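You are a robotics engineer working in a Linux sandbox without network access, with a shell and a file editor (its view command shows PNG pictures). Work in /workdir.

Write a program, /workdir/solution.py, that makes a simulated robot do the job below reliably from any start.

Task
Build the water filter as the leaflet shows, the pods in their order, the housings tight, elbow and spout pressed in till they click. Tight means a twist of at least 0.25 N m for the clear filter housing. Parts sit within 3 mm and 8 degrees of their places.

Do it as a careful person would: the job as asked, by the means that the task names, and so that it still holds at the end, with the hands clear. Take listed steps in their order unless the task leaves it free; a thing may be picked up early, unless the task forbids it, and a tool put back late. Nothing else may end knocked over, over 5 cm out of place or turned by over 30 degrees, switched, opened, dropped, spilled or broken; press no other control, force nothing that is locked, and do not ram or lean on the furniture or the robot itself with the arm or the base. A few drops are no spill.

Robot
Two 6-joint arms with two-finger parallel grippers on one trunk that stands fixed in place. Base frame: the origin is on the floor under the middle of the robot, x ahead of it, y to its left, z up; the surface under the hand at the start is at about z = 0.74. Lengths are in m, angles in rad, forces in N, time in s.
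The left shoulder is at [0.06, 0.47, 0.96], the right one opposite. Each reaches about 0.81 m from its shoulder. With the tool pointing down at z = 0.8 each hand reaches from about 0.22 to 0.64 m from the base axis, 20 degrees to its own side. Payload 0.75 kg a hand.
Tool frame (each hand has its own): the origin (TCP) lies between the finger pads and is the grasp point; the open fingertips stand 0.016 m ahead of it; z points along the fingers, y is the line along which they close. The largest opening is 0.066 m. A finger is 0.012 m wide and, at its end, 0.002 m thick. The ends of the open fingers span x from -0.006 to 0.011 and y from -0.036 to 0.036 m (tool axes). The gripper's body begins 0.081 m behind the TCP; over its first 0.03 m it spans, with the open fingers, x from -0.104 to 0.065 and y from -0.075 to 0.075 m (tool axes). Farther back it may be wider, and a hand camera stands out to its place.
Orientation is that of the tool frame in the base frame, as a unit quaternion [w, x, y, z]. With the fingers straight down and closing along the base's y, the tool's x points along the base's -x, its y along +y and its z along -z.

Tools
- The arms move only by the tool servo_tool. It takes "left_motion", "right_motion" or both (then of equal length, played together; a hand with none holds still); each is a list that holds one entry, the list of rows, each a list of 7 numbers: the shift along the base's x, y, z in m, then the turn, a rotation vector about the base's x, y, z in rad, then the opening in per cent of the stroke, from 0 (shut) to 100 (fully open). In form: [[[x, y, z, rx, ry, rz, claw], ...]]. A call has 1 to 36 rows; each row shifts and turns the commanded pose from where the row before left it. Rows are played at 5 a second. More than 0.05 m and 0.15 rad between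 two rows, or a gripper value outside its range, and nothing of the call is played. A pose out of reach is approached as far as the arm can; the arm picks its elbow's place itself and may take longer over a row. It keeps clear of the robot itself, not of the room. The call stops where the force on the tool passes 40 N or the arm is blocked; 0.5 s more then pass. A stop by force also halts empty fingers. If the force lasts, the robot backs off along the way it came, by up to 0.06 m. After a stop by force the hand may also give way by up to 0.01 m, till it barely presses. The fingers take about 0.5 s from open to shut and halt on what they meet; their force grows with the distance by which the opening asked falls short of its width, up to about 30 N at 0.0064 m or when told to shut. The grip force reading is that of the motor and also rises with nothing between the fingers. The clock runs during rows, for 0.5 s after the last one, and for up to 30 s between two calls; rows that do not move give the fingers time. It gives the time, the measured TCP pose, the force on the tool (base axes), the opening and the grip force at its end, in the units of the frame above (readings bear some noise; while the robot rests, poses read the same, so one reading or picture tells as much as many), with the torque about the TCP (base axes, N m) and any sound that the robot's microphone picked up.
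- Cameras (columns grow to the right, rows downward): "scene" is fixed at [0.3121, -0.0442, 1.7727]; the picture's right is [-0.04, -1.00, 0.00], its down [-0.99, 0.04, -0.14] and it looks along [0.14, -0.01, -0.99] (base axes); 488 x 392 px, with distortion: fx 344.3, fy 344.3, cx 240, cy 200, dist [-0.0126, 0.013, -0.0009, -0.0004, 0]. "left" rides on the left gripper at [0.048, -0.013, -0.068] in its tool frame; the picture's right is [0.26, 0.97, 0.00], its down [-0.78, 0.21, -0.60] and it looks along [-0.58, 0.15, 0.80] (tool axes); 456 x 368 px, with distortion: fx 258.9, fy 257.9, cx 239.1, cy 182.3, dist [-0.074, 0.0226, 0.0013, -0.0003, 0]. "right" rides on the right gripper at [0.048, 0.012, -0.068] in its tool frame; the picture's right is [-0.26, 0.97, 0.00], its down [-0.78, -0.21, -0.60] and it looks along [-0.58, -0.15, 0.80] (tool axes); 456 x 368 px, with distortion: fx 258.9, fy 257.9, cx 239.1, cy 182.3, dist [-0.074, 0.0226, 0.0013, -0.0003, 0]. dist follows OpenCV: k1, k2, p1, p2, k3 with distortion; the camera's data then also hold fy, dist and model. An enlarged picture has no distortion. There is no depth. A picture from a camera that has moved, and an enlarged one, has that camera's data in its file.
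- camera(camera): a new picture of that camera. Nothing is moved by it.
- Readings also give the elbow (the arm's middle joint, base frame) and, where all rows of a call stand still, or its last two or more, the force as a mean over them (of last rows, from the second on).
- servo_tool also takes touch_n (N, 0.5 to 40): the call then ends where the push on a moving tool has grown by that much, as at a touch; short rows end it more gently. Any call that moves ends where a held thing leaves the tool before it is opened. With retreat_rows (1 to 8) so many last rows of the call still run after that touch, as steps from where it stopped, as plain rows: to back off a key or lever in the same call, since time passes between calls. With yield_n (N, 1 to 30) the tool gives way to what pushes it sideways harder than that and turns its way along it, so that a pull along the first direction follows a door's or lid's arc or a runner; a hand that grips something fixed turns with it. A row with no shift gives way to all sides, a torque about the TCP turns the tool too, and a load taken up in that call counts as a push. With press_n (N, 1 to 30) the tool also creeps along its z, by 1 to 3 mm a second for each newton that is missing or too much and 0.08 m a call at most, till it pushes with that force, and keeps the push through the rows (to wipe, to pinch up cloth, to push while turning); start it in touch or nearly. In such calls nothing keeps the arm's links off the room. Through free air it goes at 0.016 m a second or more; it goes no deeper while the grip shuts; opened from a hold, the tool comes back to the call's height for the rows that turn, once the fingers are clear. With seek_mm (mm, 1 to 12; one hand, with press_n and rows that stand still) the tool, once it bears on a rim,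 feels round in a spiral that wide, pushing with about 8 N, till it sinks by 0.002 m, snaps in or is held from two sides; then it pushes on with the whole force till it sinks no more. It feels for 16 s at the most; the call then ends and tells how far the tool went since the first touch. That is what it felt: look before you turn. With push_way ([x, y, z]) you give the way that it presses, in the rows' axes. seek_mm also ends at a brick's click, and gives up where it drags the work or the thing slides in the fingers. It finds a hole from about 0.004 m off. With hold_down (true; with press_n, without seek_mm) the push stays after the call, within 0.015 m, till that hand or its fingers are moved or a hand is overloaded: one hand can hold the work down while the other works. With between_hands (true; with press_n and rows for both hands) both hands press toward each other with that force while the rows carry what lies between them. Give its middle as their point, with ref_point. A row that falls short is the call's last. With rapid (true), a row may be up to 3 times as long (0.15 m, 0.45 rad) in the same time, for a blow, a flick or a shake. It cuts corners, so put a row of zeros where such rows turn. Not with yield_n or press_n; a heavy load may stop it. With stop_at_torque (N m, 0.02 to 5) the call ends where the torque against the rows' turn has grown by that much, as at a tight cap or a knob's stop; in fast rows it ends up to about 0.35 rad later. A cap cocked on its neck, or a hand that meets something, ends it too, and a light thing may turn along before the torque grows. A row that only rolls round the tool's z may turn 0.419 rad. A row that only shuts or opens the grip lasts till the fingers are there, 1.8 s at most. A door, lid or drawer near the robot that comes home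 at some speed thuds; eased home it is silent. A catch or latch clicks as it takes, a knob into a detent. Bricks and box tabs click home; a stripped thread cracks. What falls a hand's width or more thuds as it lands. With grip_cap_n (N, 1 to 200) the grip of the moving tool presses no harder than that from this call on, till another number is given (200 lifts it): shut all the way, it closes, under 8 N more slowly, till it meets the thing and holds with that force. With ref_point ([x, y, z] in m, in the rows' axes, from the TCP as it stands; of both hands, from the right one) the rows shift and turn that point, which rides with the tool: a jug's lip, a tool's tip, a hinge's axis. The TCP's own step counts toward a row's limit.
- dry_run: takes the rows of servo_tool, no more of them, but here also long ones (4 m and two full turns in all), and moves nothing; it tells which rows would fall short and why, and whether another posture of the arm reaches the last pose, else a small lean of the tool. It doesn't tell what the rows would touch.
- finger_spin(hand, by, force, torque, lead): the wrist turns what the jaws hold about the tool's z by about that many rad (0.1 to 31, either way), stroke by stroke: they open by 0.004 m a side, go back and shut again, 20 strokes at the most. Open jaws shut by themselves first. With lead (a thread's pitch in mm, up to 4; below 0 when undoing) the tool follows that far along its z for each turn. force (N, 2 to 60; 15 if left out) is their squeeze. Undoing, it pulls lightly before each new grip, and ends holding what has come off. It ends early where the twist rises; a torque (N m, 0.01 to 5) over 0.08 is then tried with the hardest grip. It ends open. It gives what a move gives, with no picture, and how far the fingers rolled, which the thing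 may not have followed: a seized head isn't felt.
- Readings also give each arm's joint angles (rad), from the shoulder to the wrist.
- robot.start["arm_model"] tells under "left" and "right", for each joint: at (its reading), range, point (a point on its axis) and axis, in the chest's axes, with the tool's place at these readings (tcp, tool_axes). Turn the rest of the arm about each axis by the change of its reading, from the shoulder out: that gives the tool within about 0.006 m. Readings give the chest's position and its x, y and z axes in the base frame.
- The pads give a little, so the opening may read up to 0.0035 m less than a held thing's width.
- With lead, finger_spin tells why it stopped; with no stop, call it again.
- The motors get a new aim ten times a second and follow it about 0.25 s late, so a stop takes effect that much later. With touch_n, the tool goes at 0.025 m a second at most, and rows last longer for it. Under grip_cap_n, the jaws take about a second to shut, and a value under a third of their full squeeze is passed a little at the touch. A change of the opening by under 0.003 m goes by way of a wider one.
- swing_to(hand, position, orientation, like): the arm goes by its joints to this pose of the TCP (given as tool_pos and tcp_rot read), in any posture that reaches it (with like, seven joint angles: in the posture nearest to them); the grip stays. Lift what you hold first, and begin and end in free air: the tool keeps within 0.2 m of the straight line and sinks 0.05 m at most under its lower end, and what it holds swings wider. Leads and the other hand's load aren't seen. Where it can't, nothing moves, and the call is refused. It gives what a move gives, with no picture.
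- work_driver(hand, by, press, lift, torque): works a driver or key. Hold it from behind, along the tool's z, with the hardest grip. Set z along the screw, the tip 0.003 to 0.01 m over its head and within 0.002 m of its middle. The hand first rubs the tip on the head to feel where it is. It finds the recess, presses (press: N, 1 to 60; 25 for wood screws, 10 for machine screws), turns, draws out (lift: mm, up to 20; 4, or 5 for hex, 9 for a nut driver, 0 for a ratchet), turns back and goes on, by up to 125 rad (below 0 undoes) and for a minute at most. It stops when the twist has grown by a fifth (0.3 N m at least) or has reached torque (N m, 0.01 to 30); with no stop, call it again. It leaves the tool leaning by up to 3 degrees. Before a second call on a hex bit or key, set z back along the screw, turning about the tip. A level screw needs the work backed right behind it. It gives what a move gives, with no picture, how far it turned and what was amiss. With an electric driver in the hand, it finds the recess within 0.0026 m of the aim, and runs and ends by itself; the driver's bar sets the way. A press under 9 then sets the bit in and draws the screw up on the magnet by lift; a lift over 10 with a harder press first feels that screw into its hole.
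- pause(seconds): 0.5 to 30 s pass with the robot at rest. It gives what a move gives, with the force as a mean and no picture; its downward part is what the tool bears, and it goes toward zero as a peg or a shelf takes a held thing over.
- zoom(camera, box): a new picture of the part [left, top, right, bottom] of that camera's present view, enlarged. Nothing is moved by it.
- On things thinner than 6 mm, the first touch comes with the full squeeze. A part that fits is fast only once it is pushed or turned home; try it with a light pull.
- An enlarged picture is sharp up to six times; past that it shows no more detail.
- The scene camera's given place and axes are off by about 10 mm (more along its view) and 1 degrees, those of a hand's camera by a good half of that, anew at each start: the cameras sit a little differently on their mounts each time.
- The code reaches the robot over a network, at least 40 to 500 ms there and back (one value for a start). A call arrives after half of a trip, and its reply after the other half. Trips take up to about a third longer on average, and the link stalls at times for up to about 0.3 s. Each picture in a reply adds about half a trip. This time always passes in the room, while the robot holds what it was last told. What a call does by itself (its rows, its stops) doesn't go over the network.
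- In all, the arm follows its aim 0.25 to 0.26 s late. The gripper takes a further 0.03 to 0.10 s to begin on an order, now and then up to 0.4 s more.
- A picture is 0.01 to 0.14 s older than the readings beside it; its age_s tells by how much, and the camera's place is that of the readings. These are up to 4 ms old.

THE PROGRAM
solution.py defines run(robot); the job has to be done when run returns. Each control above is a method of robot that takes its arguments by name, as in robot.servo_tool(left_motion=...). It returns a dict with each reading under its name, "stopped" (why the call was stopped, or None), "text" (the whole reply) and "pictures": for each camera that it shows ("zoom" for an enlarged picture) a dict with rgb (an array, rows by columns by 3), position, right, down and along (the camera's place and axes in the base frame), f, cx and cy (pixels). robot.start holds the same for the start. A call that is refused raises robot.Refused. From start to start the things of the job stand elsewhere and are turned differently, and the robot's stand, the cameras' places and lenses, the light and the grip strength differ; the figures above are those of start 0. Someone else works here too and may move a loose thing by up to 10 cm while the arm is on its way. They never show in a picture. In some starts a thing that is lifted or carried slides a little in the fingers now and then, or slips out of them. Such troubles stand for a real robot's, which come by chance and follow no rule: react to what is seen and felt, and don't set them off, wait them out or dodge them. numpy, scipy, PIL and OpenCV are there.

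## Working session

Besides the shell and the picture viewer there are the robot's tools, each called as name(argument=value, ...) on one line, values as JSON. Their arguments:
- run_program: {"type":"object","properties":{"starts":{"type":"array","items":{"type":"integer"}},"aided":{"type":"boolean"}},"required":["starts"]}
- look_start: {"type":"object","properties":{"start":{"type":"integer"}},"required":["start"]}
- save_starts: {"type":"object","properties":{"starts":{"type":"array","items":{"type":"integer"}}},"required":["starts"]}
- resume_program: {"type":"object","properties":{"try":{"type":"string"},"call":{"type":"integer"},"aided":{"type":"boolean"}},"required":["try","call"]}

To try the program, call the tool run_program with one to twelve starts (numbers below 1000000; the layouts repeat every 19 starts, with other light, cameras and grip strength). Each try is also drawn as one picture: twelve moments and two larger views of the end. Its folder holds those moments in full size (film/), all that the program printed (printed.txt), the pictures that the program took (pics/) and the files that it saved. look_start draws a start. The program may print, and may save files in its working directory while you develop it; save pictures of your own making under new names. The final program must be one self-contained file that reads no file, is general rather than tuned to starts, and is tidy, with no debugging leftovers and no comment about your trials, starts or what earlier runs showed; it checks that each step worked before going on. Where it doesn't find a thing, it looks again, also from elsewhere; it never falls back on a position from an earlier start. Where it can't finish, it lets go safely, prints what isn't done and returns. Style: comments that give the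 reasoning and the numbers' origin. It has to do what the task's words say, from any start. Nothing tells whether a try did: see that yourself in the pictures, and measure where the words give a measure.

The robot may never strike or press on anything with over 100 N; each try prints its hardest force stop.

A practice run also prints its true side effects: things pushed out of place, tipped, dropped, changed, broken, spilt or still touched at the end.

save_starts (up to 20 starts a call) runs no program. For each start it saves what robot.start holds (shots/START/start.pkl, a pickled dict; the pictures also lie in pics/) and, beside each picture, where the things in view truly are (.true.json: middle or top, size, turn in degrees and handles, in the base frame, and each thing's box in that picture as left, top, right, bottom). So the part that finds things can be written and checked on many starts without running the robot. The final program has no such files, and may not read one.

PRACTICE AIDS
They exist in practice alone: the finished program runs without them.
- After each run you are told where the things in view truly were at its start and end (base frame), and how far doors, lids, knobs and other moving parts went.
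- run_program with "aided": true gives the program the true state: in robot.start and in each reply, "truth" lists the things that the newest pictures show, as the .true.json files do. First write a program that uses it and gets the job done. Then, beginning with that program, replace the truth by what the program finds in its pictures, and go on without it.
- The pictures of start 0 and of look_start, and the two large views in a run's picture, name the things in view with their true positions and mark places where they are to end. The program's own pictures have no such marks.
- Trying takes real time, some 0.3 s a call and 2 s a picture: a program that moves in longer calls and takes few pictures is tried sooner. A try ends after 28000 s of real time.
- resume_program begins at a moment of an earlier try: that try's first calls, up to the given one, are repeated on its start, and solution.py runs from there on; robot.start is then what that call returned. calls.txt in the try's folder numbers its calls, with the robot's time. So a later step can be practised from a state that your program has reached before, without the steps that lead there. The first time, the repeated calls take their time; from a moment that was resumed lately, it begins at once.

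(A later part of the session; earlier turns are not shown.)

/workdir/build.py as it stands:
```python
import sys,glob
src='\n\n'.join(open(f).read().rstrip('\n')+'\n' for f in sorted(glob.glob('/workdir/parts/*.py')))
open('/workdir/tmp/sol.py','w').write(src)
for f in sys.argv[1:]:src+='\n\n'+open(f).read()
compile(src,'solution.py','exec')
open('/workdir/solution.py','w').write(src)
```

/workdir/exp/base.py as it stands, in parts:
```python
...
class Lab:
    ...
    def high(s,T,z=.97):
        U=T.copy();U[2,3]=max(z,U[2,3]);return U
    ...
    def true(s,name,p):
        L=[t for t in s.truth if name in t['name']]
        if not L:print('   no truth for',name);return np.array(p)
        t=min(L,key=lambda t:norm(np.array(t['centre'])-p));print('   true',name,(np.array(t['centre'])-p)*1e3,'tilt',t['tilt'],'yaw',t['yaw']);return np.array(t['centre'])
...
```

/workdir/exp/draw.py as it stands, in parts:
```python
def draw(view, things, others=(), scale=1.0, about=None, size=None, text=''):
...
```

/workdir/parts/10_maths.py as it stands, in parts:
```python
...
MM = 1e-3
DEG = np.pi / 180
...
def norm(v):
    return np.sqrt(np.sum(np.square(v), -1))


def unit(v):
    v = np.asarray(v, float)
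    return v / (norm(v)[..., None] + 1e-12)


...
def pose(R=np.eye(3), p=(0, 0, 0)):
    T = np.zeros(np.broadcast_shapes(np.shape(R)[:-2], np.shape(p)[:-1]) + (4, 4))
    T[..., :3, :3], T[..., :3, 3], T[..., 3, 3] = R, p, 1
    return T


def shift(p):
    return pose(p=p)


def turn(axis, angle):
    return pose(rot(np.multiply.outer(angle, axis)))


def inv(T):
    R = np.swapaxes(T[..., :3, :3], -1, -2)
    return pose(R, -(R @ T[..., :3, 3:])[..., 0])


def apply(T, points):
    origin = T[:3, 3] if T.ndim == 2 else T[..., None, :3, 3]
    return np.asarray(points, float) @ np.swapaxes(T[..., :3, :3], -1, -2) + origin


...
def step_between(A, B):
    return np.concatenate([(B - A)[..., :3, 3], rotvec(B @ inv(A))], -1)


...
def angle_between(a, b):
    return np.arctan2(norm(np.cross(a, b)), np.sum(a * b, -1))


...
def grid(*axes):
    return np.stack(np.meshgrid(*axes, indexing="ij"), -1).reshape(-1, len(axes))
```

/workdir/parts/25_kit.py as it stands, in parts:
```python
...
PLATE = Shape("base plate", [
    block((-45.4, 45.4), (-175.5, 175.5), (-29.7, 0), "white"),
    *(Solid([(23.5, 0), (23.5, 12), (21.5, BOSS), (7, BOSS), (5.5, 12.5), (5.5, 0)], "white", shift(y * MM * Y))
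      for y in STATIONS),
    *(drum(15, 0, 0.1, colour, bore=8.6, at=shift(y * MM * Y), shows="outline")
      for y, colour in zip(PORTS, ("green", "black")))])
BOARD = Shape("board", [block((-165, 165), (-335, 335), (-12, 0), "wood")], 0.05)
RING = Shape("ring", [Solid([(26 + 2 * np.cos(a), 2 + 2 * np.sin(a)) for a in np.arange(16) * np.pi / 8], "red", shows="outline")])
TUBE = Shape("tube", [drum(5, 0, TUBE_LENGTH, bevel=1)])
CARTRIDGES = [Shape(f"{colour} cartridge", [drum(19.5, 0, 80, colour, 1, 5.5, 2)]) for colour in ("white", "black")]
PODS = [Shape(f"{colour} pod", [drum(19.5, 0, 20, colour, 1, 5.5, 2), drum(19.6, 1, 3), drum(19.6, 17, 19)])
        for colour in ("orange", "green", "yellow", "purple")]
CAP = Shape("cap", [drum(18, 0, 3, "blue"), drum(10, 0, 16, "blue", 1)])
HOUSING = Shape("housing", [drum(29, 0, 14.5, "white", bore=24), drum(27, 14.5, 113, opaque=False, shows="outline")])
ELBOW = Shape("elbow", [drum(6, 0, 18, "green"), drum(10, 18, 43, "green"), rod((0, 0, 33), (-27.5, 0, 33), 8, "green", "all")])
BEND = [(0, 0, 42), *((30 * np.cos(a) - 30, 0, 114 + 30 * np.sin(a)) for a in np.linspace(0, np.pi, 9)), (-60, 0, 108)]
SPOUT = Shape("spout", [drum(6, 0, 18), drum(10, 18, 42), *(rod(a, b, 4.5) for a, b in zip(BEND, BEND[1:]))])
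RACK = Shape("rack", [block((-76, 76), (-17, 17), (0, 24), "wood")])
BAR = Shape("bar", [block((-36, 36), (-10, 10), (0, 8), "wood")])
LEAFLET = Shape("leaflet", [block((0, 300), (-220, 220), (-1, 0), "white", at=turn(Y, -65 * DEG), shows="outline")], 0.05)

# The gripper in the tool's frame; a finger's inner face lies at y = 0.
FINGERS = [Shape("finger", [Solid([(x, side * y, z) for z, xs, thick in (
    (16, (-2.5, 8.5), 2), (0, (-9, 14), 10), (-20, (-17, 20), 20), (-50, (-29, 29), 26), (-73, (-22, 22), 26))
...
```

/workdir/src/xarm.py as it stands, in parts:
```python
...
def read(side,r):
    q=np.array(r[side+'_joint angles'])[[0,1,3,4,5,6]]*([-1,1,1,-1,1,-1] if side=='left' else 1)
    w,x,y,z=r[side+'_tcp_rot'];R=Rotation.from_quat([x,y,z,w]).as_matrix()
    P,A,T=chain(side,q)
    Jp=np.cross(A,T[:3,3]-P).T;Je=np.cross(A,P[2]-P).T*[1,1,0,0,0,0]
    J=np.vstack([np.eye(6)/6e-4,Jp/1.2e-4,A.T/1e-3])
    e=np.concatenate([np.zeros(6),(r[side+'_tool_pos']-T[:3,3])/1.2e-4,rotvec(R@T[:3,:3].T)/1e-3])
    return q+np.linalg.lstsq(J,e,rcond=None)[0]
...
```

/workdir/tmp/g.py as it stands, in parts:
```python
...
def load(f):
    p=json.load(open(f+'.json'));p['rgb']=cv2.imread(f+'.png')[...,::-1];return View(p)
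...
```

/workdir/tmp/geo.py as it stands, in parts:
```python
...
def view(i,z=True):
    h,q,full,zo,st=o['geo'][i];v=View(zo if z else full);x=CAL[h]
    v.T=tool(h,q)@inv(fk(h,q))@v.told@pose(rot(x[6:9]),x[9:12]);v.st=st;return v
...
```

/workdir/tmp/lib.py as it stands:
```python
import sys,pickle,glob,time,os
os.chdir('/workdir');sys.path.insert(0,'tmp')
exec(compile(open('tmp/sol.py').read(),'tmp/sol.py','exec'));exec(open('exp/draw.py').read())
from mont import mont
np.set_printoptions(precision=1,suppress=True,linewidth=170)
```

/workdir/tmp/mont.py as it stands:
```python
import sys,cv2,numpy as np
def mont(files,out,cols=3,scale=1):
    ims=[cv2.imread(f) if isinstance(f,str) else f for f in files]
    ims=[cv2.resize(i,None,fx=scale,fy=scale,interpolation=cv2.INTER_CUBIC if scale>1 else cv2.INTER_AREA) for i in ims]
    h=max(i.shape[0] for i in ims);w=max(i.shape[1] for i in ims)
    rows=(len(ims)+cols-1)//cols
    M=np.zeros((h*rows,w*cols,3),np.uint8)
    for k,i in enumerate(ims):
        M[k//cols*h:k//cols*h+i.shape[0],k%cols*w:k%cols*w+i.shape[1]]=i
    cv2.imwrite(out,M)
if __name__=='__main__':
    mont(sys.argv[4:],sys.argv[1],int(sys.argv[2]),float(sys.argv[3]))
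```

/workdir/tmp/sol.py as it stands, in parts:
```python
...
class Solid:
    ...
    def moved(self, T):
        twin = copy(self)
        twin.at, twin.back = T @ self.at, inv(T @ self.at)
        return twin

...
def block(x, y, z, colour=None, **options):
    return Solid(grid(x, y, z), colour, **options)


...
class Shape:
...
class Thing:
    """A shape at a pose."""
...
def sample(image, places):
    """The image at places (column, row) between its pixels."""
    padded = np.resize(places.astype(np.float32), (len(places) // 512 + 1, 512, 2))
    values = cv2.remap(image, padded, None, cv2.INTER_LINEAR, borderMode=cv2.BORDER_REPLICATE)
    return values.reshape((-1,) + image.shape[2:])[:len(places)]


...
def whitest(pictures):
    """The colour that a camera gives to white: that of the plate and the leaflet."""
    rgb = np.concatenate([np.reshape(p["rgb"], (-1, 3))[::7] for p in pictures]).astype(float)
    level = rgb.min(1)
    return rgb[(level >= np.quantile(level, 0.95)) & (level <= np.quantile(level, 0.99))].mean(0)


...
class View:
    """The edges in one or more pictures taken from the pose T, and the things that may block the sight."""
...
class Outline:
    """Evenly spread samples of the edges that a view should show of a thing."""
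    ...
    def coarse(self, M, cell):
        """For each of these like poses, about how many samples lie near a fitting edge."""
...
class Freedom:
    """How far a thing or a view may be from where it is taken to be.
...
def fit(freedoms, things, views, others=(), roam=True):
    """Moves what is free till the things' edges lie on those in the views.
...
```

View /workdir/tmp/a.png

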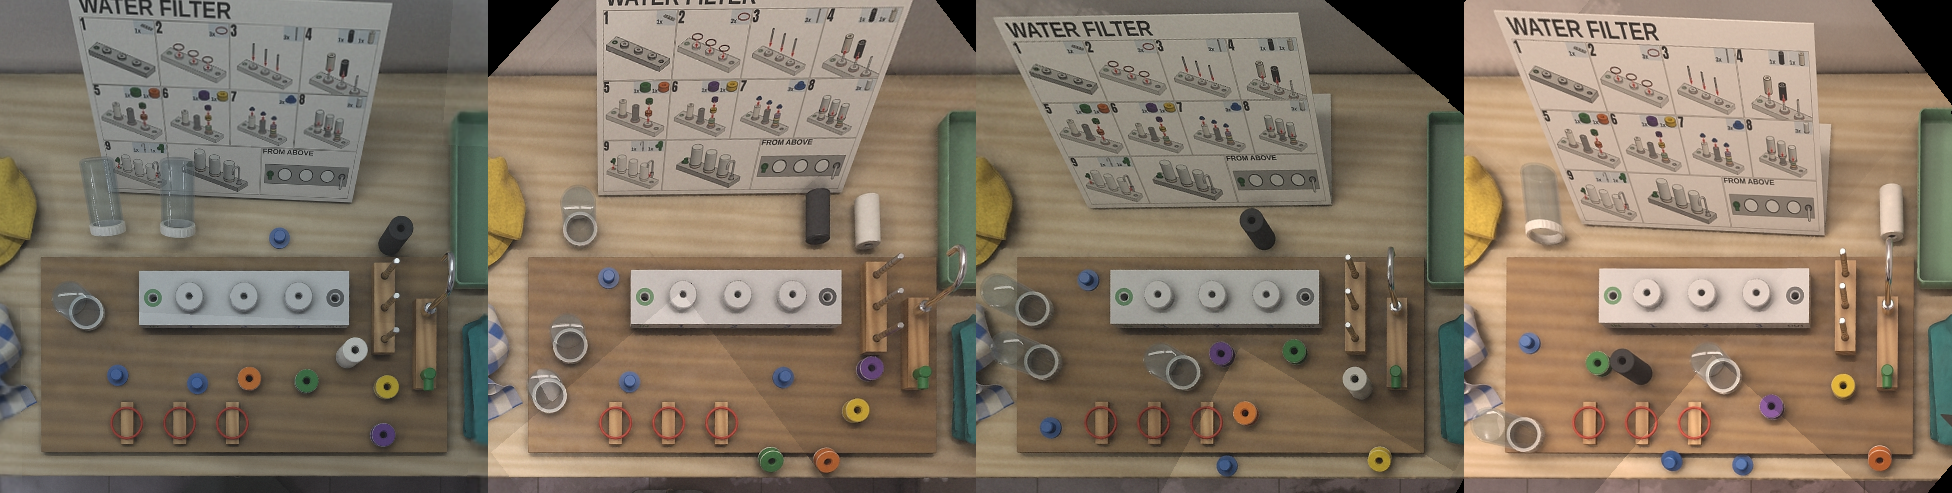

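```bash
cd /workdir && cat > tmp/t3.py <<'E'
exec(open('/workdir/tmp/lib.py').read())
for st,off,C in((3,976,[(994,16),(1298,12),(1090,207),(1330,205)]),(12,1464,[(1495,10),(1814,22),(1584,224),(1824,235)])):
    T,G=pickle.load(open(f'tmp/sc{st}.pkl','rb'));C=np.array(C)-[off,0];Q=G[:3,3]+np.c_[520-C[:,1]/.58,420-C[:,0]/.58,[-29.7]*4]*1e-3;d=unit(Q-T[:3,3])
    def f(x):
        P=apply(shift([x[0],x[1],.742])@turn(Z,x[2])@turn(Y,-x[3]),[[x[5],x[4],0],[x[5],-x[4],0],[0,x[4],0],[0,-x[4],0]]);return np.cross(P-T[:3,3],d).ravel()*1e3
    s=least_squares(f,[.7,0,0,1,.2,.3]);print(s.x*1e3,s.x[3]/DEG,s.cost)
for s in range(19):
    st=pickle.load(open(f'shots/{s}/start.pkl','rb'));import json
    L=sum([json.load(open(f))['things'] for f in glob.glob(f'shots/{s}/pics/*.true.json')],[])
    t=[x['centre'] for x in L if 'tube' in x['name']];print(s,max(t)[:2] if t else None,{(x['name'].split()[0],*x['centre'],x['tilt']) for x in L if x['tilt']>3})
print({x['name'] for x in L})
E
python tmp/t3.py
```

```text
[ 717.2  -10.6    9.8 1055.6  209.2  306.1] 60.48275476023702 1.6015366910144069
[ 677.2  -71.2  -42.  1069.8  208.7  309. ] 61.295936146853336 1.1970637211574262
0 [0.586, -0.265] {('clear', 0.709, 0.08, 0.796, 54)}
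1 [0.586, -0.265] {('blue', 0.631, -0.157, 0.758, 43), ('clear', 0.679, 0.2, 0.796, 54)}
2 [0.586, -0.265] {('green', 0.278, -0.094, 0.757, 27), ('orange', 0.278, -0.189, 0.757, 26), ('black', 0.691, -0.173, 0.76, 90), ('white', 0.683, -0.258, 0.759, 90)}
3 [0.586, -0.265] {('yellow', 0.279, -0.305, 0.757, 28)}
4 [0.636, -0.315] {('clear', 0.737, 0.15, 0.802, 40), ('green', 0.32, -0.237, 0.755, 19), ('blue', 0.321, -0.018, 0.754, 20)}
5 [0.636, -0.265] {('clear', 0.743, 0.282, 0.769, 91), ('purple', 0.33, -0.242, 0.758, 30)}
6 [0.586, -0.265] {('yellow', 0.635, -0.245, 0.758, 31), ('blue', 0.64, 0.069, 0.754, 24), ('green', 0.281, -0.195, 0.758, 31)}
7 [0.586, -0.265] {('blue', 0.643, 0.032, 0.754, 22)}
8 [0.586, -0.265] {('green', 0.281, -0.084, 0.758, 31), ('yellow', 0.27, -0.204, 0.756, 19), ('clear', 0.701, 0.12, 0.796, 54)}
9 [0.586, -0.265] {('green', 0.271, -0.335, 0.756, 20), ('blue', 0.632, 0.115, 0.757, 38)}
10 [0.586, -0.265] {('green', 0.279, -0.118, 0.757, 28)}
11 [0.586, -0.265] {('blue', 0.272, -0.12, 0.754, 20)}
12 [0.586, -0.315] {('orange', 0.282, -0.374, 0.759, 36), ('blue', 0.275, -0.018, 0.754, 23), ('clear', 0.709, 0.2, 0.768, 91), ('white', 0.696, -0.391, 0.759, 90)}
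13 [0.586, -0.265] {('orange', 0.275, -0.195, 0.756, 23), ('blue', 0.637, -0.132, 0.755, 27), ('green', 0.27, -0.028, 0.755, 19), ('white', 0.691, -0.289, 0.759, 90)}
14 [0.636, -0.265] {('blue', 0.333, 0.253, 0.757, 36), ('blue', 0.324, 0.121, 0.754, 22)}
15 [0.586, -0.265] {('blue', 0.282, -0.187, 0.757, 34)}
16 [0.586, -0.265] {('purple', 0.276, 0.007, 0.757, 24), ('green', 0.277, -0.249, 0.757, 25), ('blue', 0.281, -0.146, 0.756, 31)}
17 [0.586, -0.365] {('white', 0.667, -0.254, 0.759, 90), ('black', 0.674, -0.106, 0.759, 90), ('yellow', 0.281, -0.348, 0.758, 31)}
18 [0.586, -0.365] {('purple', 0.27, -0.274, 0.755, 20)}
{'blue end cap', 'black cartridge', 'white cartridge', 'orange mineral pod', 'yellow mineral pod', 'clear filter housing', 'red sealing ring', 'steel core tube', 'purple mineral pod', 'green mineral pod'}
```

```bash
cd /workdir && python - <<'E'
p='parts/25_kit.py';s=open(p).read()
s=s.replace('(-165, 165), (-335, 335)','(-168, 168), (-351, 351)').replace('(0, 300), (-220, 220), (-1, 0), "white", at=turn(Y, -65 * DEG)','(0, 308), (-209, 209), (-2, 0), "white", at=turn(Y, -61 * DEG)')
s=s.replace('''
# The gripper in the tool's''','''TABLE = Shape("table", [block((-215, 540), (-700, 700), (-60, -12), shows=None)], 0.5)
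# Cloths and a tray lie on either side of the board; these blocks keep the arms above them.
CLUTTER = Shape("clutter", [block((-200, 400), (395, 700), (-12, 55), shows=None, opaque=False),
                            block((-200, 440), (-700, -354), (-12, 25), shows=None)], 0.5)
# The holders that the kit comes in, with the places of the parts on them.
HOLDERS = [(RACK, [(TUBE, (x, 0, 6)) for x in (-53, 0, 53)]),
           (RACK, [(ELBOW, (-53, 0, 6)), (SPOUT, (53, 0, 6))]),
           *[(BAR, [(RING, (0, 0, 8))])] * 3]

# The gripper in the tool's''')
s=s.replace('''BEND = [(0, 0, 42), *((30 * np.cos(a) - 30, 0, 114 + 30 * np.sin(a)) for a in np.linspace(0, np.pi, 9)), (-60, 0, 108)]''','''BEND = [(0, 0, 42), *((30 - 30 * np.cos(a), 0, 114 + 30 * np.sin(a)) for a in np.linspace(0, np.pi, 9)), (60, 0, 108)]''')
open(p,'w').write(s)
E
cat > tmp/t4.py <<'E'
exec(open('/workdir/tmp/lib.py').read())
def hunt(shape, view, turns, places, others, count=1):
    """places(R) gives the positions to try"""
    found=[]
    for R in turns:
        T=pose(R[:3,:3],places(R))
        o=Outline(Thing(shape,T[len(T)//2]),view,most=70)
        s=o.coarse(inv(view.T)@T,4)/(len(o.edges)+6);k=np.argsort(-s)[:10]
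        found+=list(zip(s[k],T[k]))
    found.sort(key=lambda f:-f[0]);tried=[];res=[]
    for s,T in found:
        th=Thing(shape,T)
        if any(norm(th.middle-m)<.02 and (T[:3,2]@z>.8) for m,z in tried):continue
        tried.append((th.middle,T[:3,2]))
        r=fit([Freedom(th,(.003,.003,.002),FREE,shift(th.middle))],[th],[view],others)[0];res.append((r,s,th))
        if len(res)>=8+4*count:break
    return sorted(res,key=lambda r:-r[0])
ims=[]
for st in map(int,sys.argv[1:]):
    o=pickle.load(open(f'runs/019_start{st}/out.pkl','rb'));P=[p for p,t in o['tiles']];T,G=pickle.load(open(f'tmp/sc{st}.pkl','rb'))
    truth={(t['name'],*t['centre']):t for L in [x[-1] for x in o['tiles']+o['cal']] for t in L}.values()
    v=View(P,T,whitest(P),[]);pl=Thing(PLATE,G);bd=Thing(BOARD,G@shift([-.09,0,-.0297]))
    print(fit([Freedom(bd,(.004,.004,0),(0,0,.005))],[bd],[v]),fit([Freedom(v,.01,.02),Freedom(bd,(.004,.004,0),(0,0,.005))],[pl,bd],[v],roam=False),(bd.T-G)[:3,3]*1e3,step_between(T,v.T)*1e3)
    xy=grid(np.arange(-.3,.24,.006),np.arange(-.37,.37,.006),[0])+G[:3,3]*[1,1,0];loc=np.abs(apply(inv(bd.T),xy));ground=np.where((loc[:,0]<.168)&(loc[:,1]<.351),.752,.74)
    things=[pl,bd];FREE=(0,0,.06)
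    for S,z in [(LEAFLET,.742)]+[(Shape(h.name,h.solids+[s.moved(shift(np.array(p)*MM)) for k,p in c for s in k.solids]),.752) for h,c in HOLDERS[:3]]:
        t0=time.time();res=hunt(S,v,turn(Z,np.arange(-.3,.31,.05 if S is LEAFLET else .1)),lambda R:xy+z*Z,things)
        print(S.name,'%.1fs'%(time.time()-t0),[('%.2f %.2f'%(r,s),(t.T[:2,3]*1e3).round().tolist()) for r,s,t in res[:5]]);things+=[r[2] for r in res[:3 if S.name=='bar' else 1]]
    for S,n in [(p,1) for p in PODS+CARTRIDGES]+[(CAP,3),(HOUSING,3)]:
        t0=time.time();FREE=.15 if S.high[2]>.05 else .25
        turns=[np.eye(4)]+[turn(Z,a)@turn(Y,b*DEG) for b in(35,55,90) for a in np.arange(0,6.28,.26 if S.high[2]>.05 else .78)]
        res=hunt(S,v,turns,lambda R:xy+np.outer(ground-apply(R,S.surface)[:,2].min(),Z),things,n);print(S.name,'%.1fs'%(time.time()-t0));got=[]
        for r,s,t in res:
            if any(norm(t.middle-g.middle)<.03 for g in got):continue
            got.append(t);L=[x for x in truth if S.name.split()[0] in x['name'] and S.name.split()[-1] in x['name']];x=min(L,key=lambda x:norm(t.middle-x['centre']))
            if len(got)<=n+1:print('   %.2f %.2f'%(r,s),(t.middle-x['centre'])*1e3,'%.0f'%(angle_between(t.T[:3,2],Z)/DEG),x['tilt'])
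        things+=got[:n]
    ims.append(draw(v,things,scale=950,about=G[:3,3]-.04*X,size=.8))
mont(ims,'tmp/a.png',2)
E
python build.py && python tmp/t4.py 0 12
```

```text
[np.float64(0.7588746885686093)] [np.float64(0.6895293672779443), np.float64(0.815907471985812)] [-90.8  -0.2 -29.7] [15.2 -2.2  2.5  2.2 14.9  0.6]
leaflet 0.5s [('0.90 0.37', [729.0, -6.0]), ('0.59 0.37', [728.0, -93.0]), ('0.40 0.44', [537.0, -54.0]), ('0.34 0.52', [534.0, -118.0]), ('0.25 0.56', [515.0, -60.0])]
rack 0.3s [('0.74 0.74', [533.0, -267.0]), ('0.44 0.59', [474.0, -337.0]), ('0.44 0.39', [480.0, -267.0]), ('0.24 0.47', [360.0, -23.0]), ('0.16 0.46', [364.0, 164.0])]
rack 0.3s [('0.62 0.64', [474.0, -337.0]), ('0.43 0.50', [534.0, -266.0]), ('0.18 0.41', [485.0, -360.0]), ('0.17 0.37', [473.0, -321.0]), ('0.13 0.34', [359.0, -23.0])]
bar 0.2s [('0.84 0.84', [339.0, 171.0]), ('0.84 0.82', [339.0, 80.0]), ('0.81 0.85', [339.0, -10.0])]
orange pod 0.6s
   0.79 0.57 [-1.2 -0.4 12.3] 4 0
   0.31 0.42 [333.5 100.7  -2.3] 91 0
green pod 0.7s
   0.79 0.65 [-1.2 -0.6 10.6] 7 0
   0.44 0.49 [   1.3 -207.5    9.6] 105 0
yellow pod 0.7s
   0.85 0.54 [-1.1 -0.1 10.9] 13 0
   0.31 0.42 [347.5 333.7  -2.3] 91 0
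purple pod 0.6s
   0.81 0.54 [-1.5 -0.1 11.6] 12 0
   0.31 0.42 [428.5 327.7  -2.3] 91 0
white cartridge 1.7s
   0.81 0.79 [-0.5 -0.3  1.7] 0 0
   0.66 0.76 [292.9 235.1 -31.8] 96 0
black cartridge 1.7s
   0.76 0.70 [-0.6 -0.4  1. ] 1 0
   0.47 0.44 [ 25.7 -22.6  -2.8] 45 0
cap 0.6s
   0.80 0.79 [-0.5  0.5  0.2] 2 0
   0.77 0.58 [-1.1 -1.6 10.6] 4 0
   0.70 0.76 [ 0.1  0.3 -0.1] 5 0
housing 1.9s
   0.64 0.77 [-181.   157.6   11.3] 1 54
   0.63 0.77 [ 0.5 -0.8 -0.7] 56 54
   0.62 0.72 [ 45.9  31.2 -26.1] 84 54
   0.57 0.73 [ 39.  -68.5 -27.4] 96 54
[np.float64(0.7546030695953403)] [np.float64(0.6734713957425175), np.float64(0.8228145888243813)] [-90.3  -1.2 -29.7] [  3.5 -12.9  -6.4  11.6   1.    3.8]
leaflet 0.4s [('0.74 0.67', [671.0, -71.0]), ('0.61 0.67', [673.0, -176.0]), ('0.51 0.45', [674.0, -158.0]), ('0.47 0.51', [667.0, -274.0]), ('0.46 0.44', [670.0, -239.0])]
rack 0.3s [('0.83 0.79', [534.0, -317.0]), ('0.60 0.63', [472.0, -388.0]), ('0.52 0.63', [480.0, -317.0]), ('0.26 0.48', [504.0, -399.0]), ('0.21 0.48', [350.0, -83.0])]
rack 0.4s [('0.75 0.78', [473.0, -388.0]), ('0.50 0.51', [495.0, -388.0]), ('0.38 0.49', [539.0, -317.0]), ('0.32 0.50', [458.0, -316.0]), ('0.26 0.45', [476.0, -372.0])]
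bar 0.2s [('0.82 0.88', [339.0, -59.0]), ('0.79 0.84', [339.0, 31.0]), ('0.74 0.82', [339.0, 121.0])]
orange pod 0.6s
   0.76 0.82 [-1.5 -2.1 -9.2] 34 36
   0.32 0.50 [ 55.4 309.   13. ] 80 36
green pod 0.7s
   0.68 0.74 [-1.  -0.1 -0.2] 4 0
   0.53 0.66 [ -21.7 -491.6    9.5] 84 0
yellow pod 0.6s
   0.85 0.71 [-1.4 -1.9  8.7] 13 0
   0.34 0.46 [303.  356.   -1.4] 82 0
purple pod 0.6s
   0.83 0.53 [-1.3 -0.9  9. ] 17 0
   0.34 0.46 [338.  236.   -1.4] 82 0
white cartridge 1.1s
   0.47 0.78 [ -1.8 481.8  18.9] 67 90
   0.44 0.77 [ 44.4 471.7  18.7] 65 90
black cartridge 1.0s
   0.70 0.63 [-0.6  0.4 -0.1] 1 0
   0.40 0.48 [17.5 26.2  3.9] 45 0
cap 0.5s
   0.82 0.78 [-1.8 -0.2  3. ] 18 23
   0.79 0.86 [-0.5  0.2 -0.1] 1 0
   0.79 0.85 [-2.8 -0.8 -0.4] 1 0
housing 1.4s
   0.75 0.72 [   8.5 -428.3    0.8] 84 91
   0.70 0.76 [-304.1 -324.3   46.4] 23 91
   0.64 0.79 [-399.6   -1.3   46.5] 31 91
   0.62 0.72 [  72.2 -115.    27.6] 61 91
```

View /workdir/tmp/a.png

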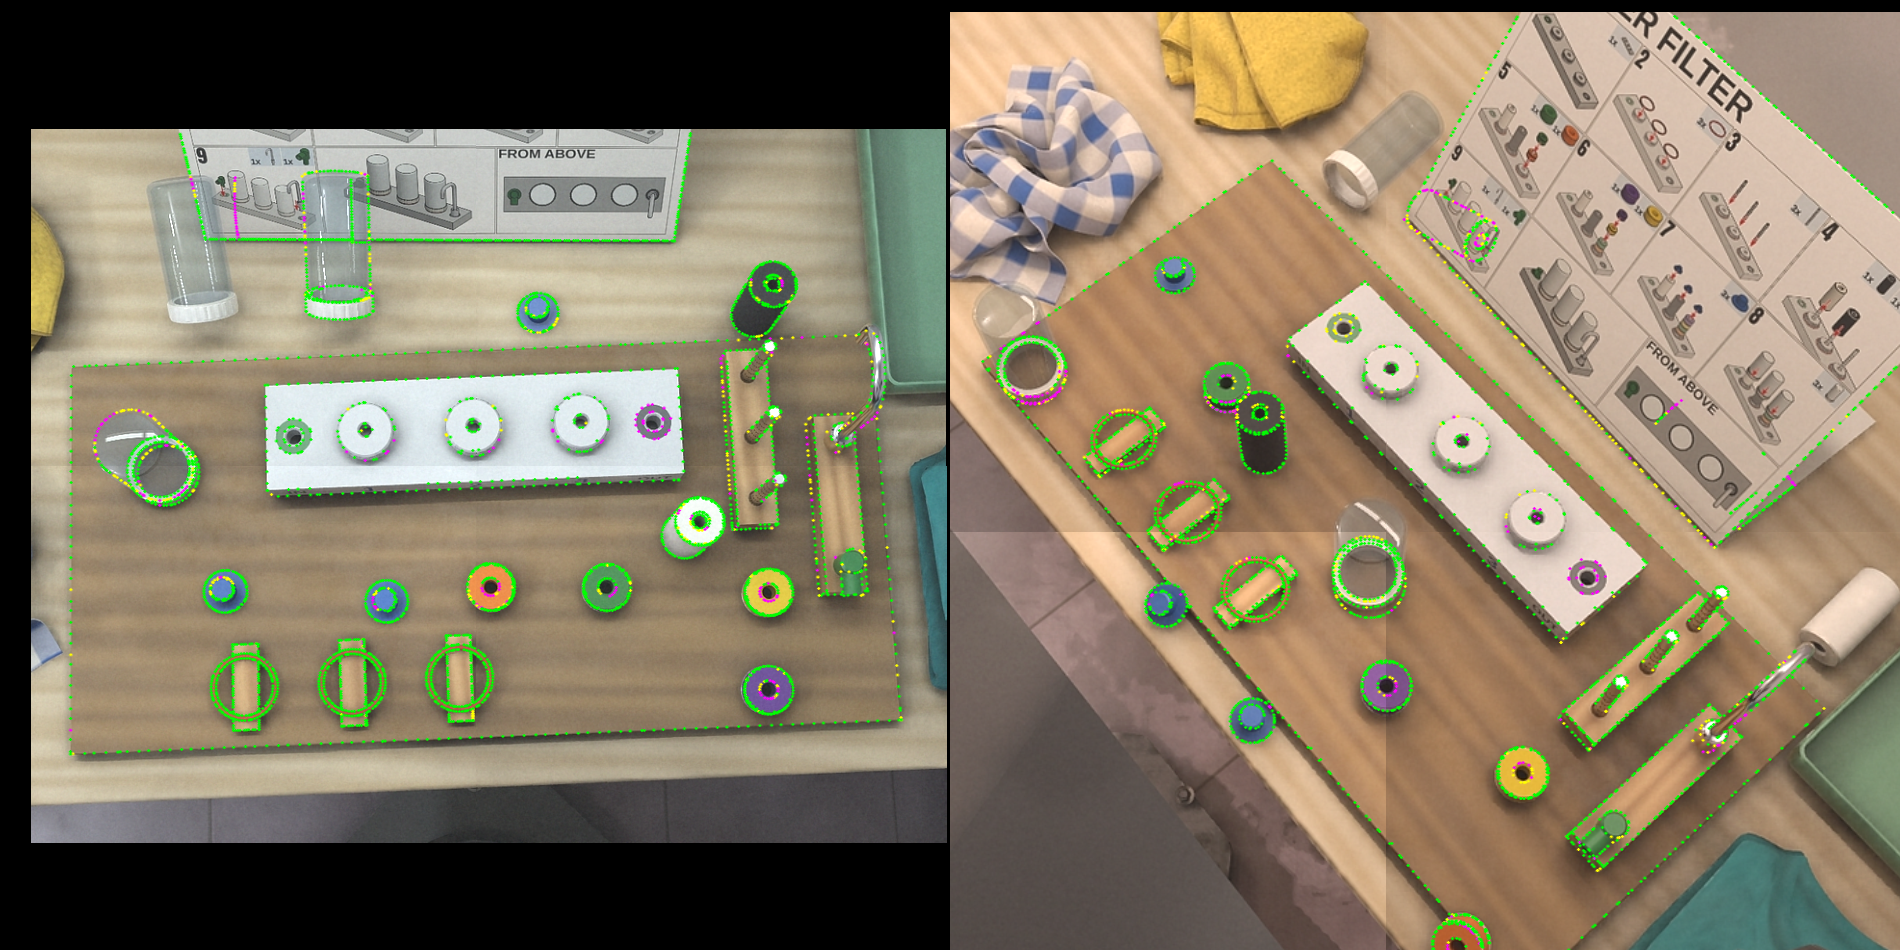

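```bash
cd /workdir && cat > tmp/t5.py <<'E'
exec(open('/workdir/tmp/lib.py').read())
np.set_printoptions(precision=2)
for st in (0,2,3,12):
    o=pickle.load(open(f'runs/019_start{st}/out.pkl','rb'));F=o['full'][0];G=[]
    for p,_ in o['tiles']:
        u=grid(np.arange(5,483,4.),np.arange(5,387,4.));w=(u+.5-[p['cx'],p['cy']])/p['f']*F['f']+[F['cx'],F['cy']]-.5
        G.append(sample(np.float32(p['rgb']),u).mean(0)/sample(np.float32(F['rgb']),w).mean(0))
    print(st,*G)
    print('   ',*[(lambda w:np.r_[w[1].round(),w[[0,2]]/w[1]])(whitest([c[2]])) for c in o['cal'][::2]])
print({t['name']:t['size'] for c in o['cal'] for t in c[3]})
E
python tmp/t5.py
```

```text
0 [0.91 0.91 0.91] [0.98 0.97 0.97] [0.91 0.91 0.91] [0.96 0.96 0.96]
    [158.     1.03   0.95] [152.     1.     0.98] [150.     1.02   0.97] [160.     1.02   0.96] [179.     0.98   1.02] [169.     0.97   1.01] [169.     0.98   1.01] [184.     0.98   1.  ]
2 [0.96 0.96 0.96] [0.99 0.99 0.99] [0.94 0.94 0.94] [1.08 1.08 1.08]
    [193.     1.03   0.97] [203.     1.02   1.  ] [192.     1.03   0.99] [196.     1.02   0.99] [196.     1.03   0.98] [200.     1.02   0.98] [175.     1.03   0.97] [179.     1.02   0.97]
3 [0.95 0.94 0.94] [1.1  1.09 1.09] [0.94 0.94 0.94] [0.93 0.93 0.93]
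    [155.     1.06   0.92] [158.     1.03   0.95] [156.     1.05   0.93] [171.     1.04   0.94] [180.     1.02   0.96] [186.     1.     0.97] [164.     1.02   0.95] [181.     1.     0.97]
12 [0.95 0.94 0.94] [1.15 1.16 1.16] [0.96 0.96 0.96] [0.99 0.99 0.99]
    [195.     1.04   0.95] [204.     1.01   0.97] [204.     1.04   0.96] [205.     1.02   0.96] [204.     1.04   0.96] [204.     1.03   0.97] [198.     1.03   0.95] [211.     1.03   0.96]
{'red sealing ring': [0.056, 0.056, 0.004], 'steel core tube': [0.01, 0.01, 0.103], 'blue end cap': [0.036, 0.036, 0.016], 'white cartridge': [0.039, 0.039, 0.08], 'black cartridge': [0.039, 0.039, 0.08], 'orange mineral pod': [0.039, 0.039, 0.02], 'green mineral pod': [0.039, 0.039, 0.02], 'yellow mineral pod': [0.039, 0.039, 0.02], 'purple mineral pod': [0.039, 0.039, 0.02], 'clear filter housing': [0.058, 0.058, 0.113]}
```

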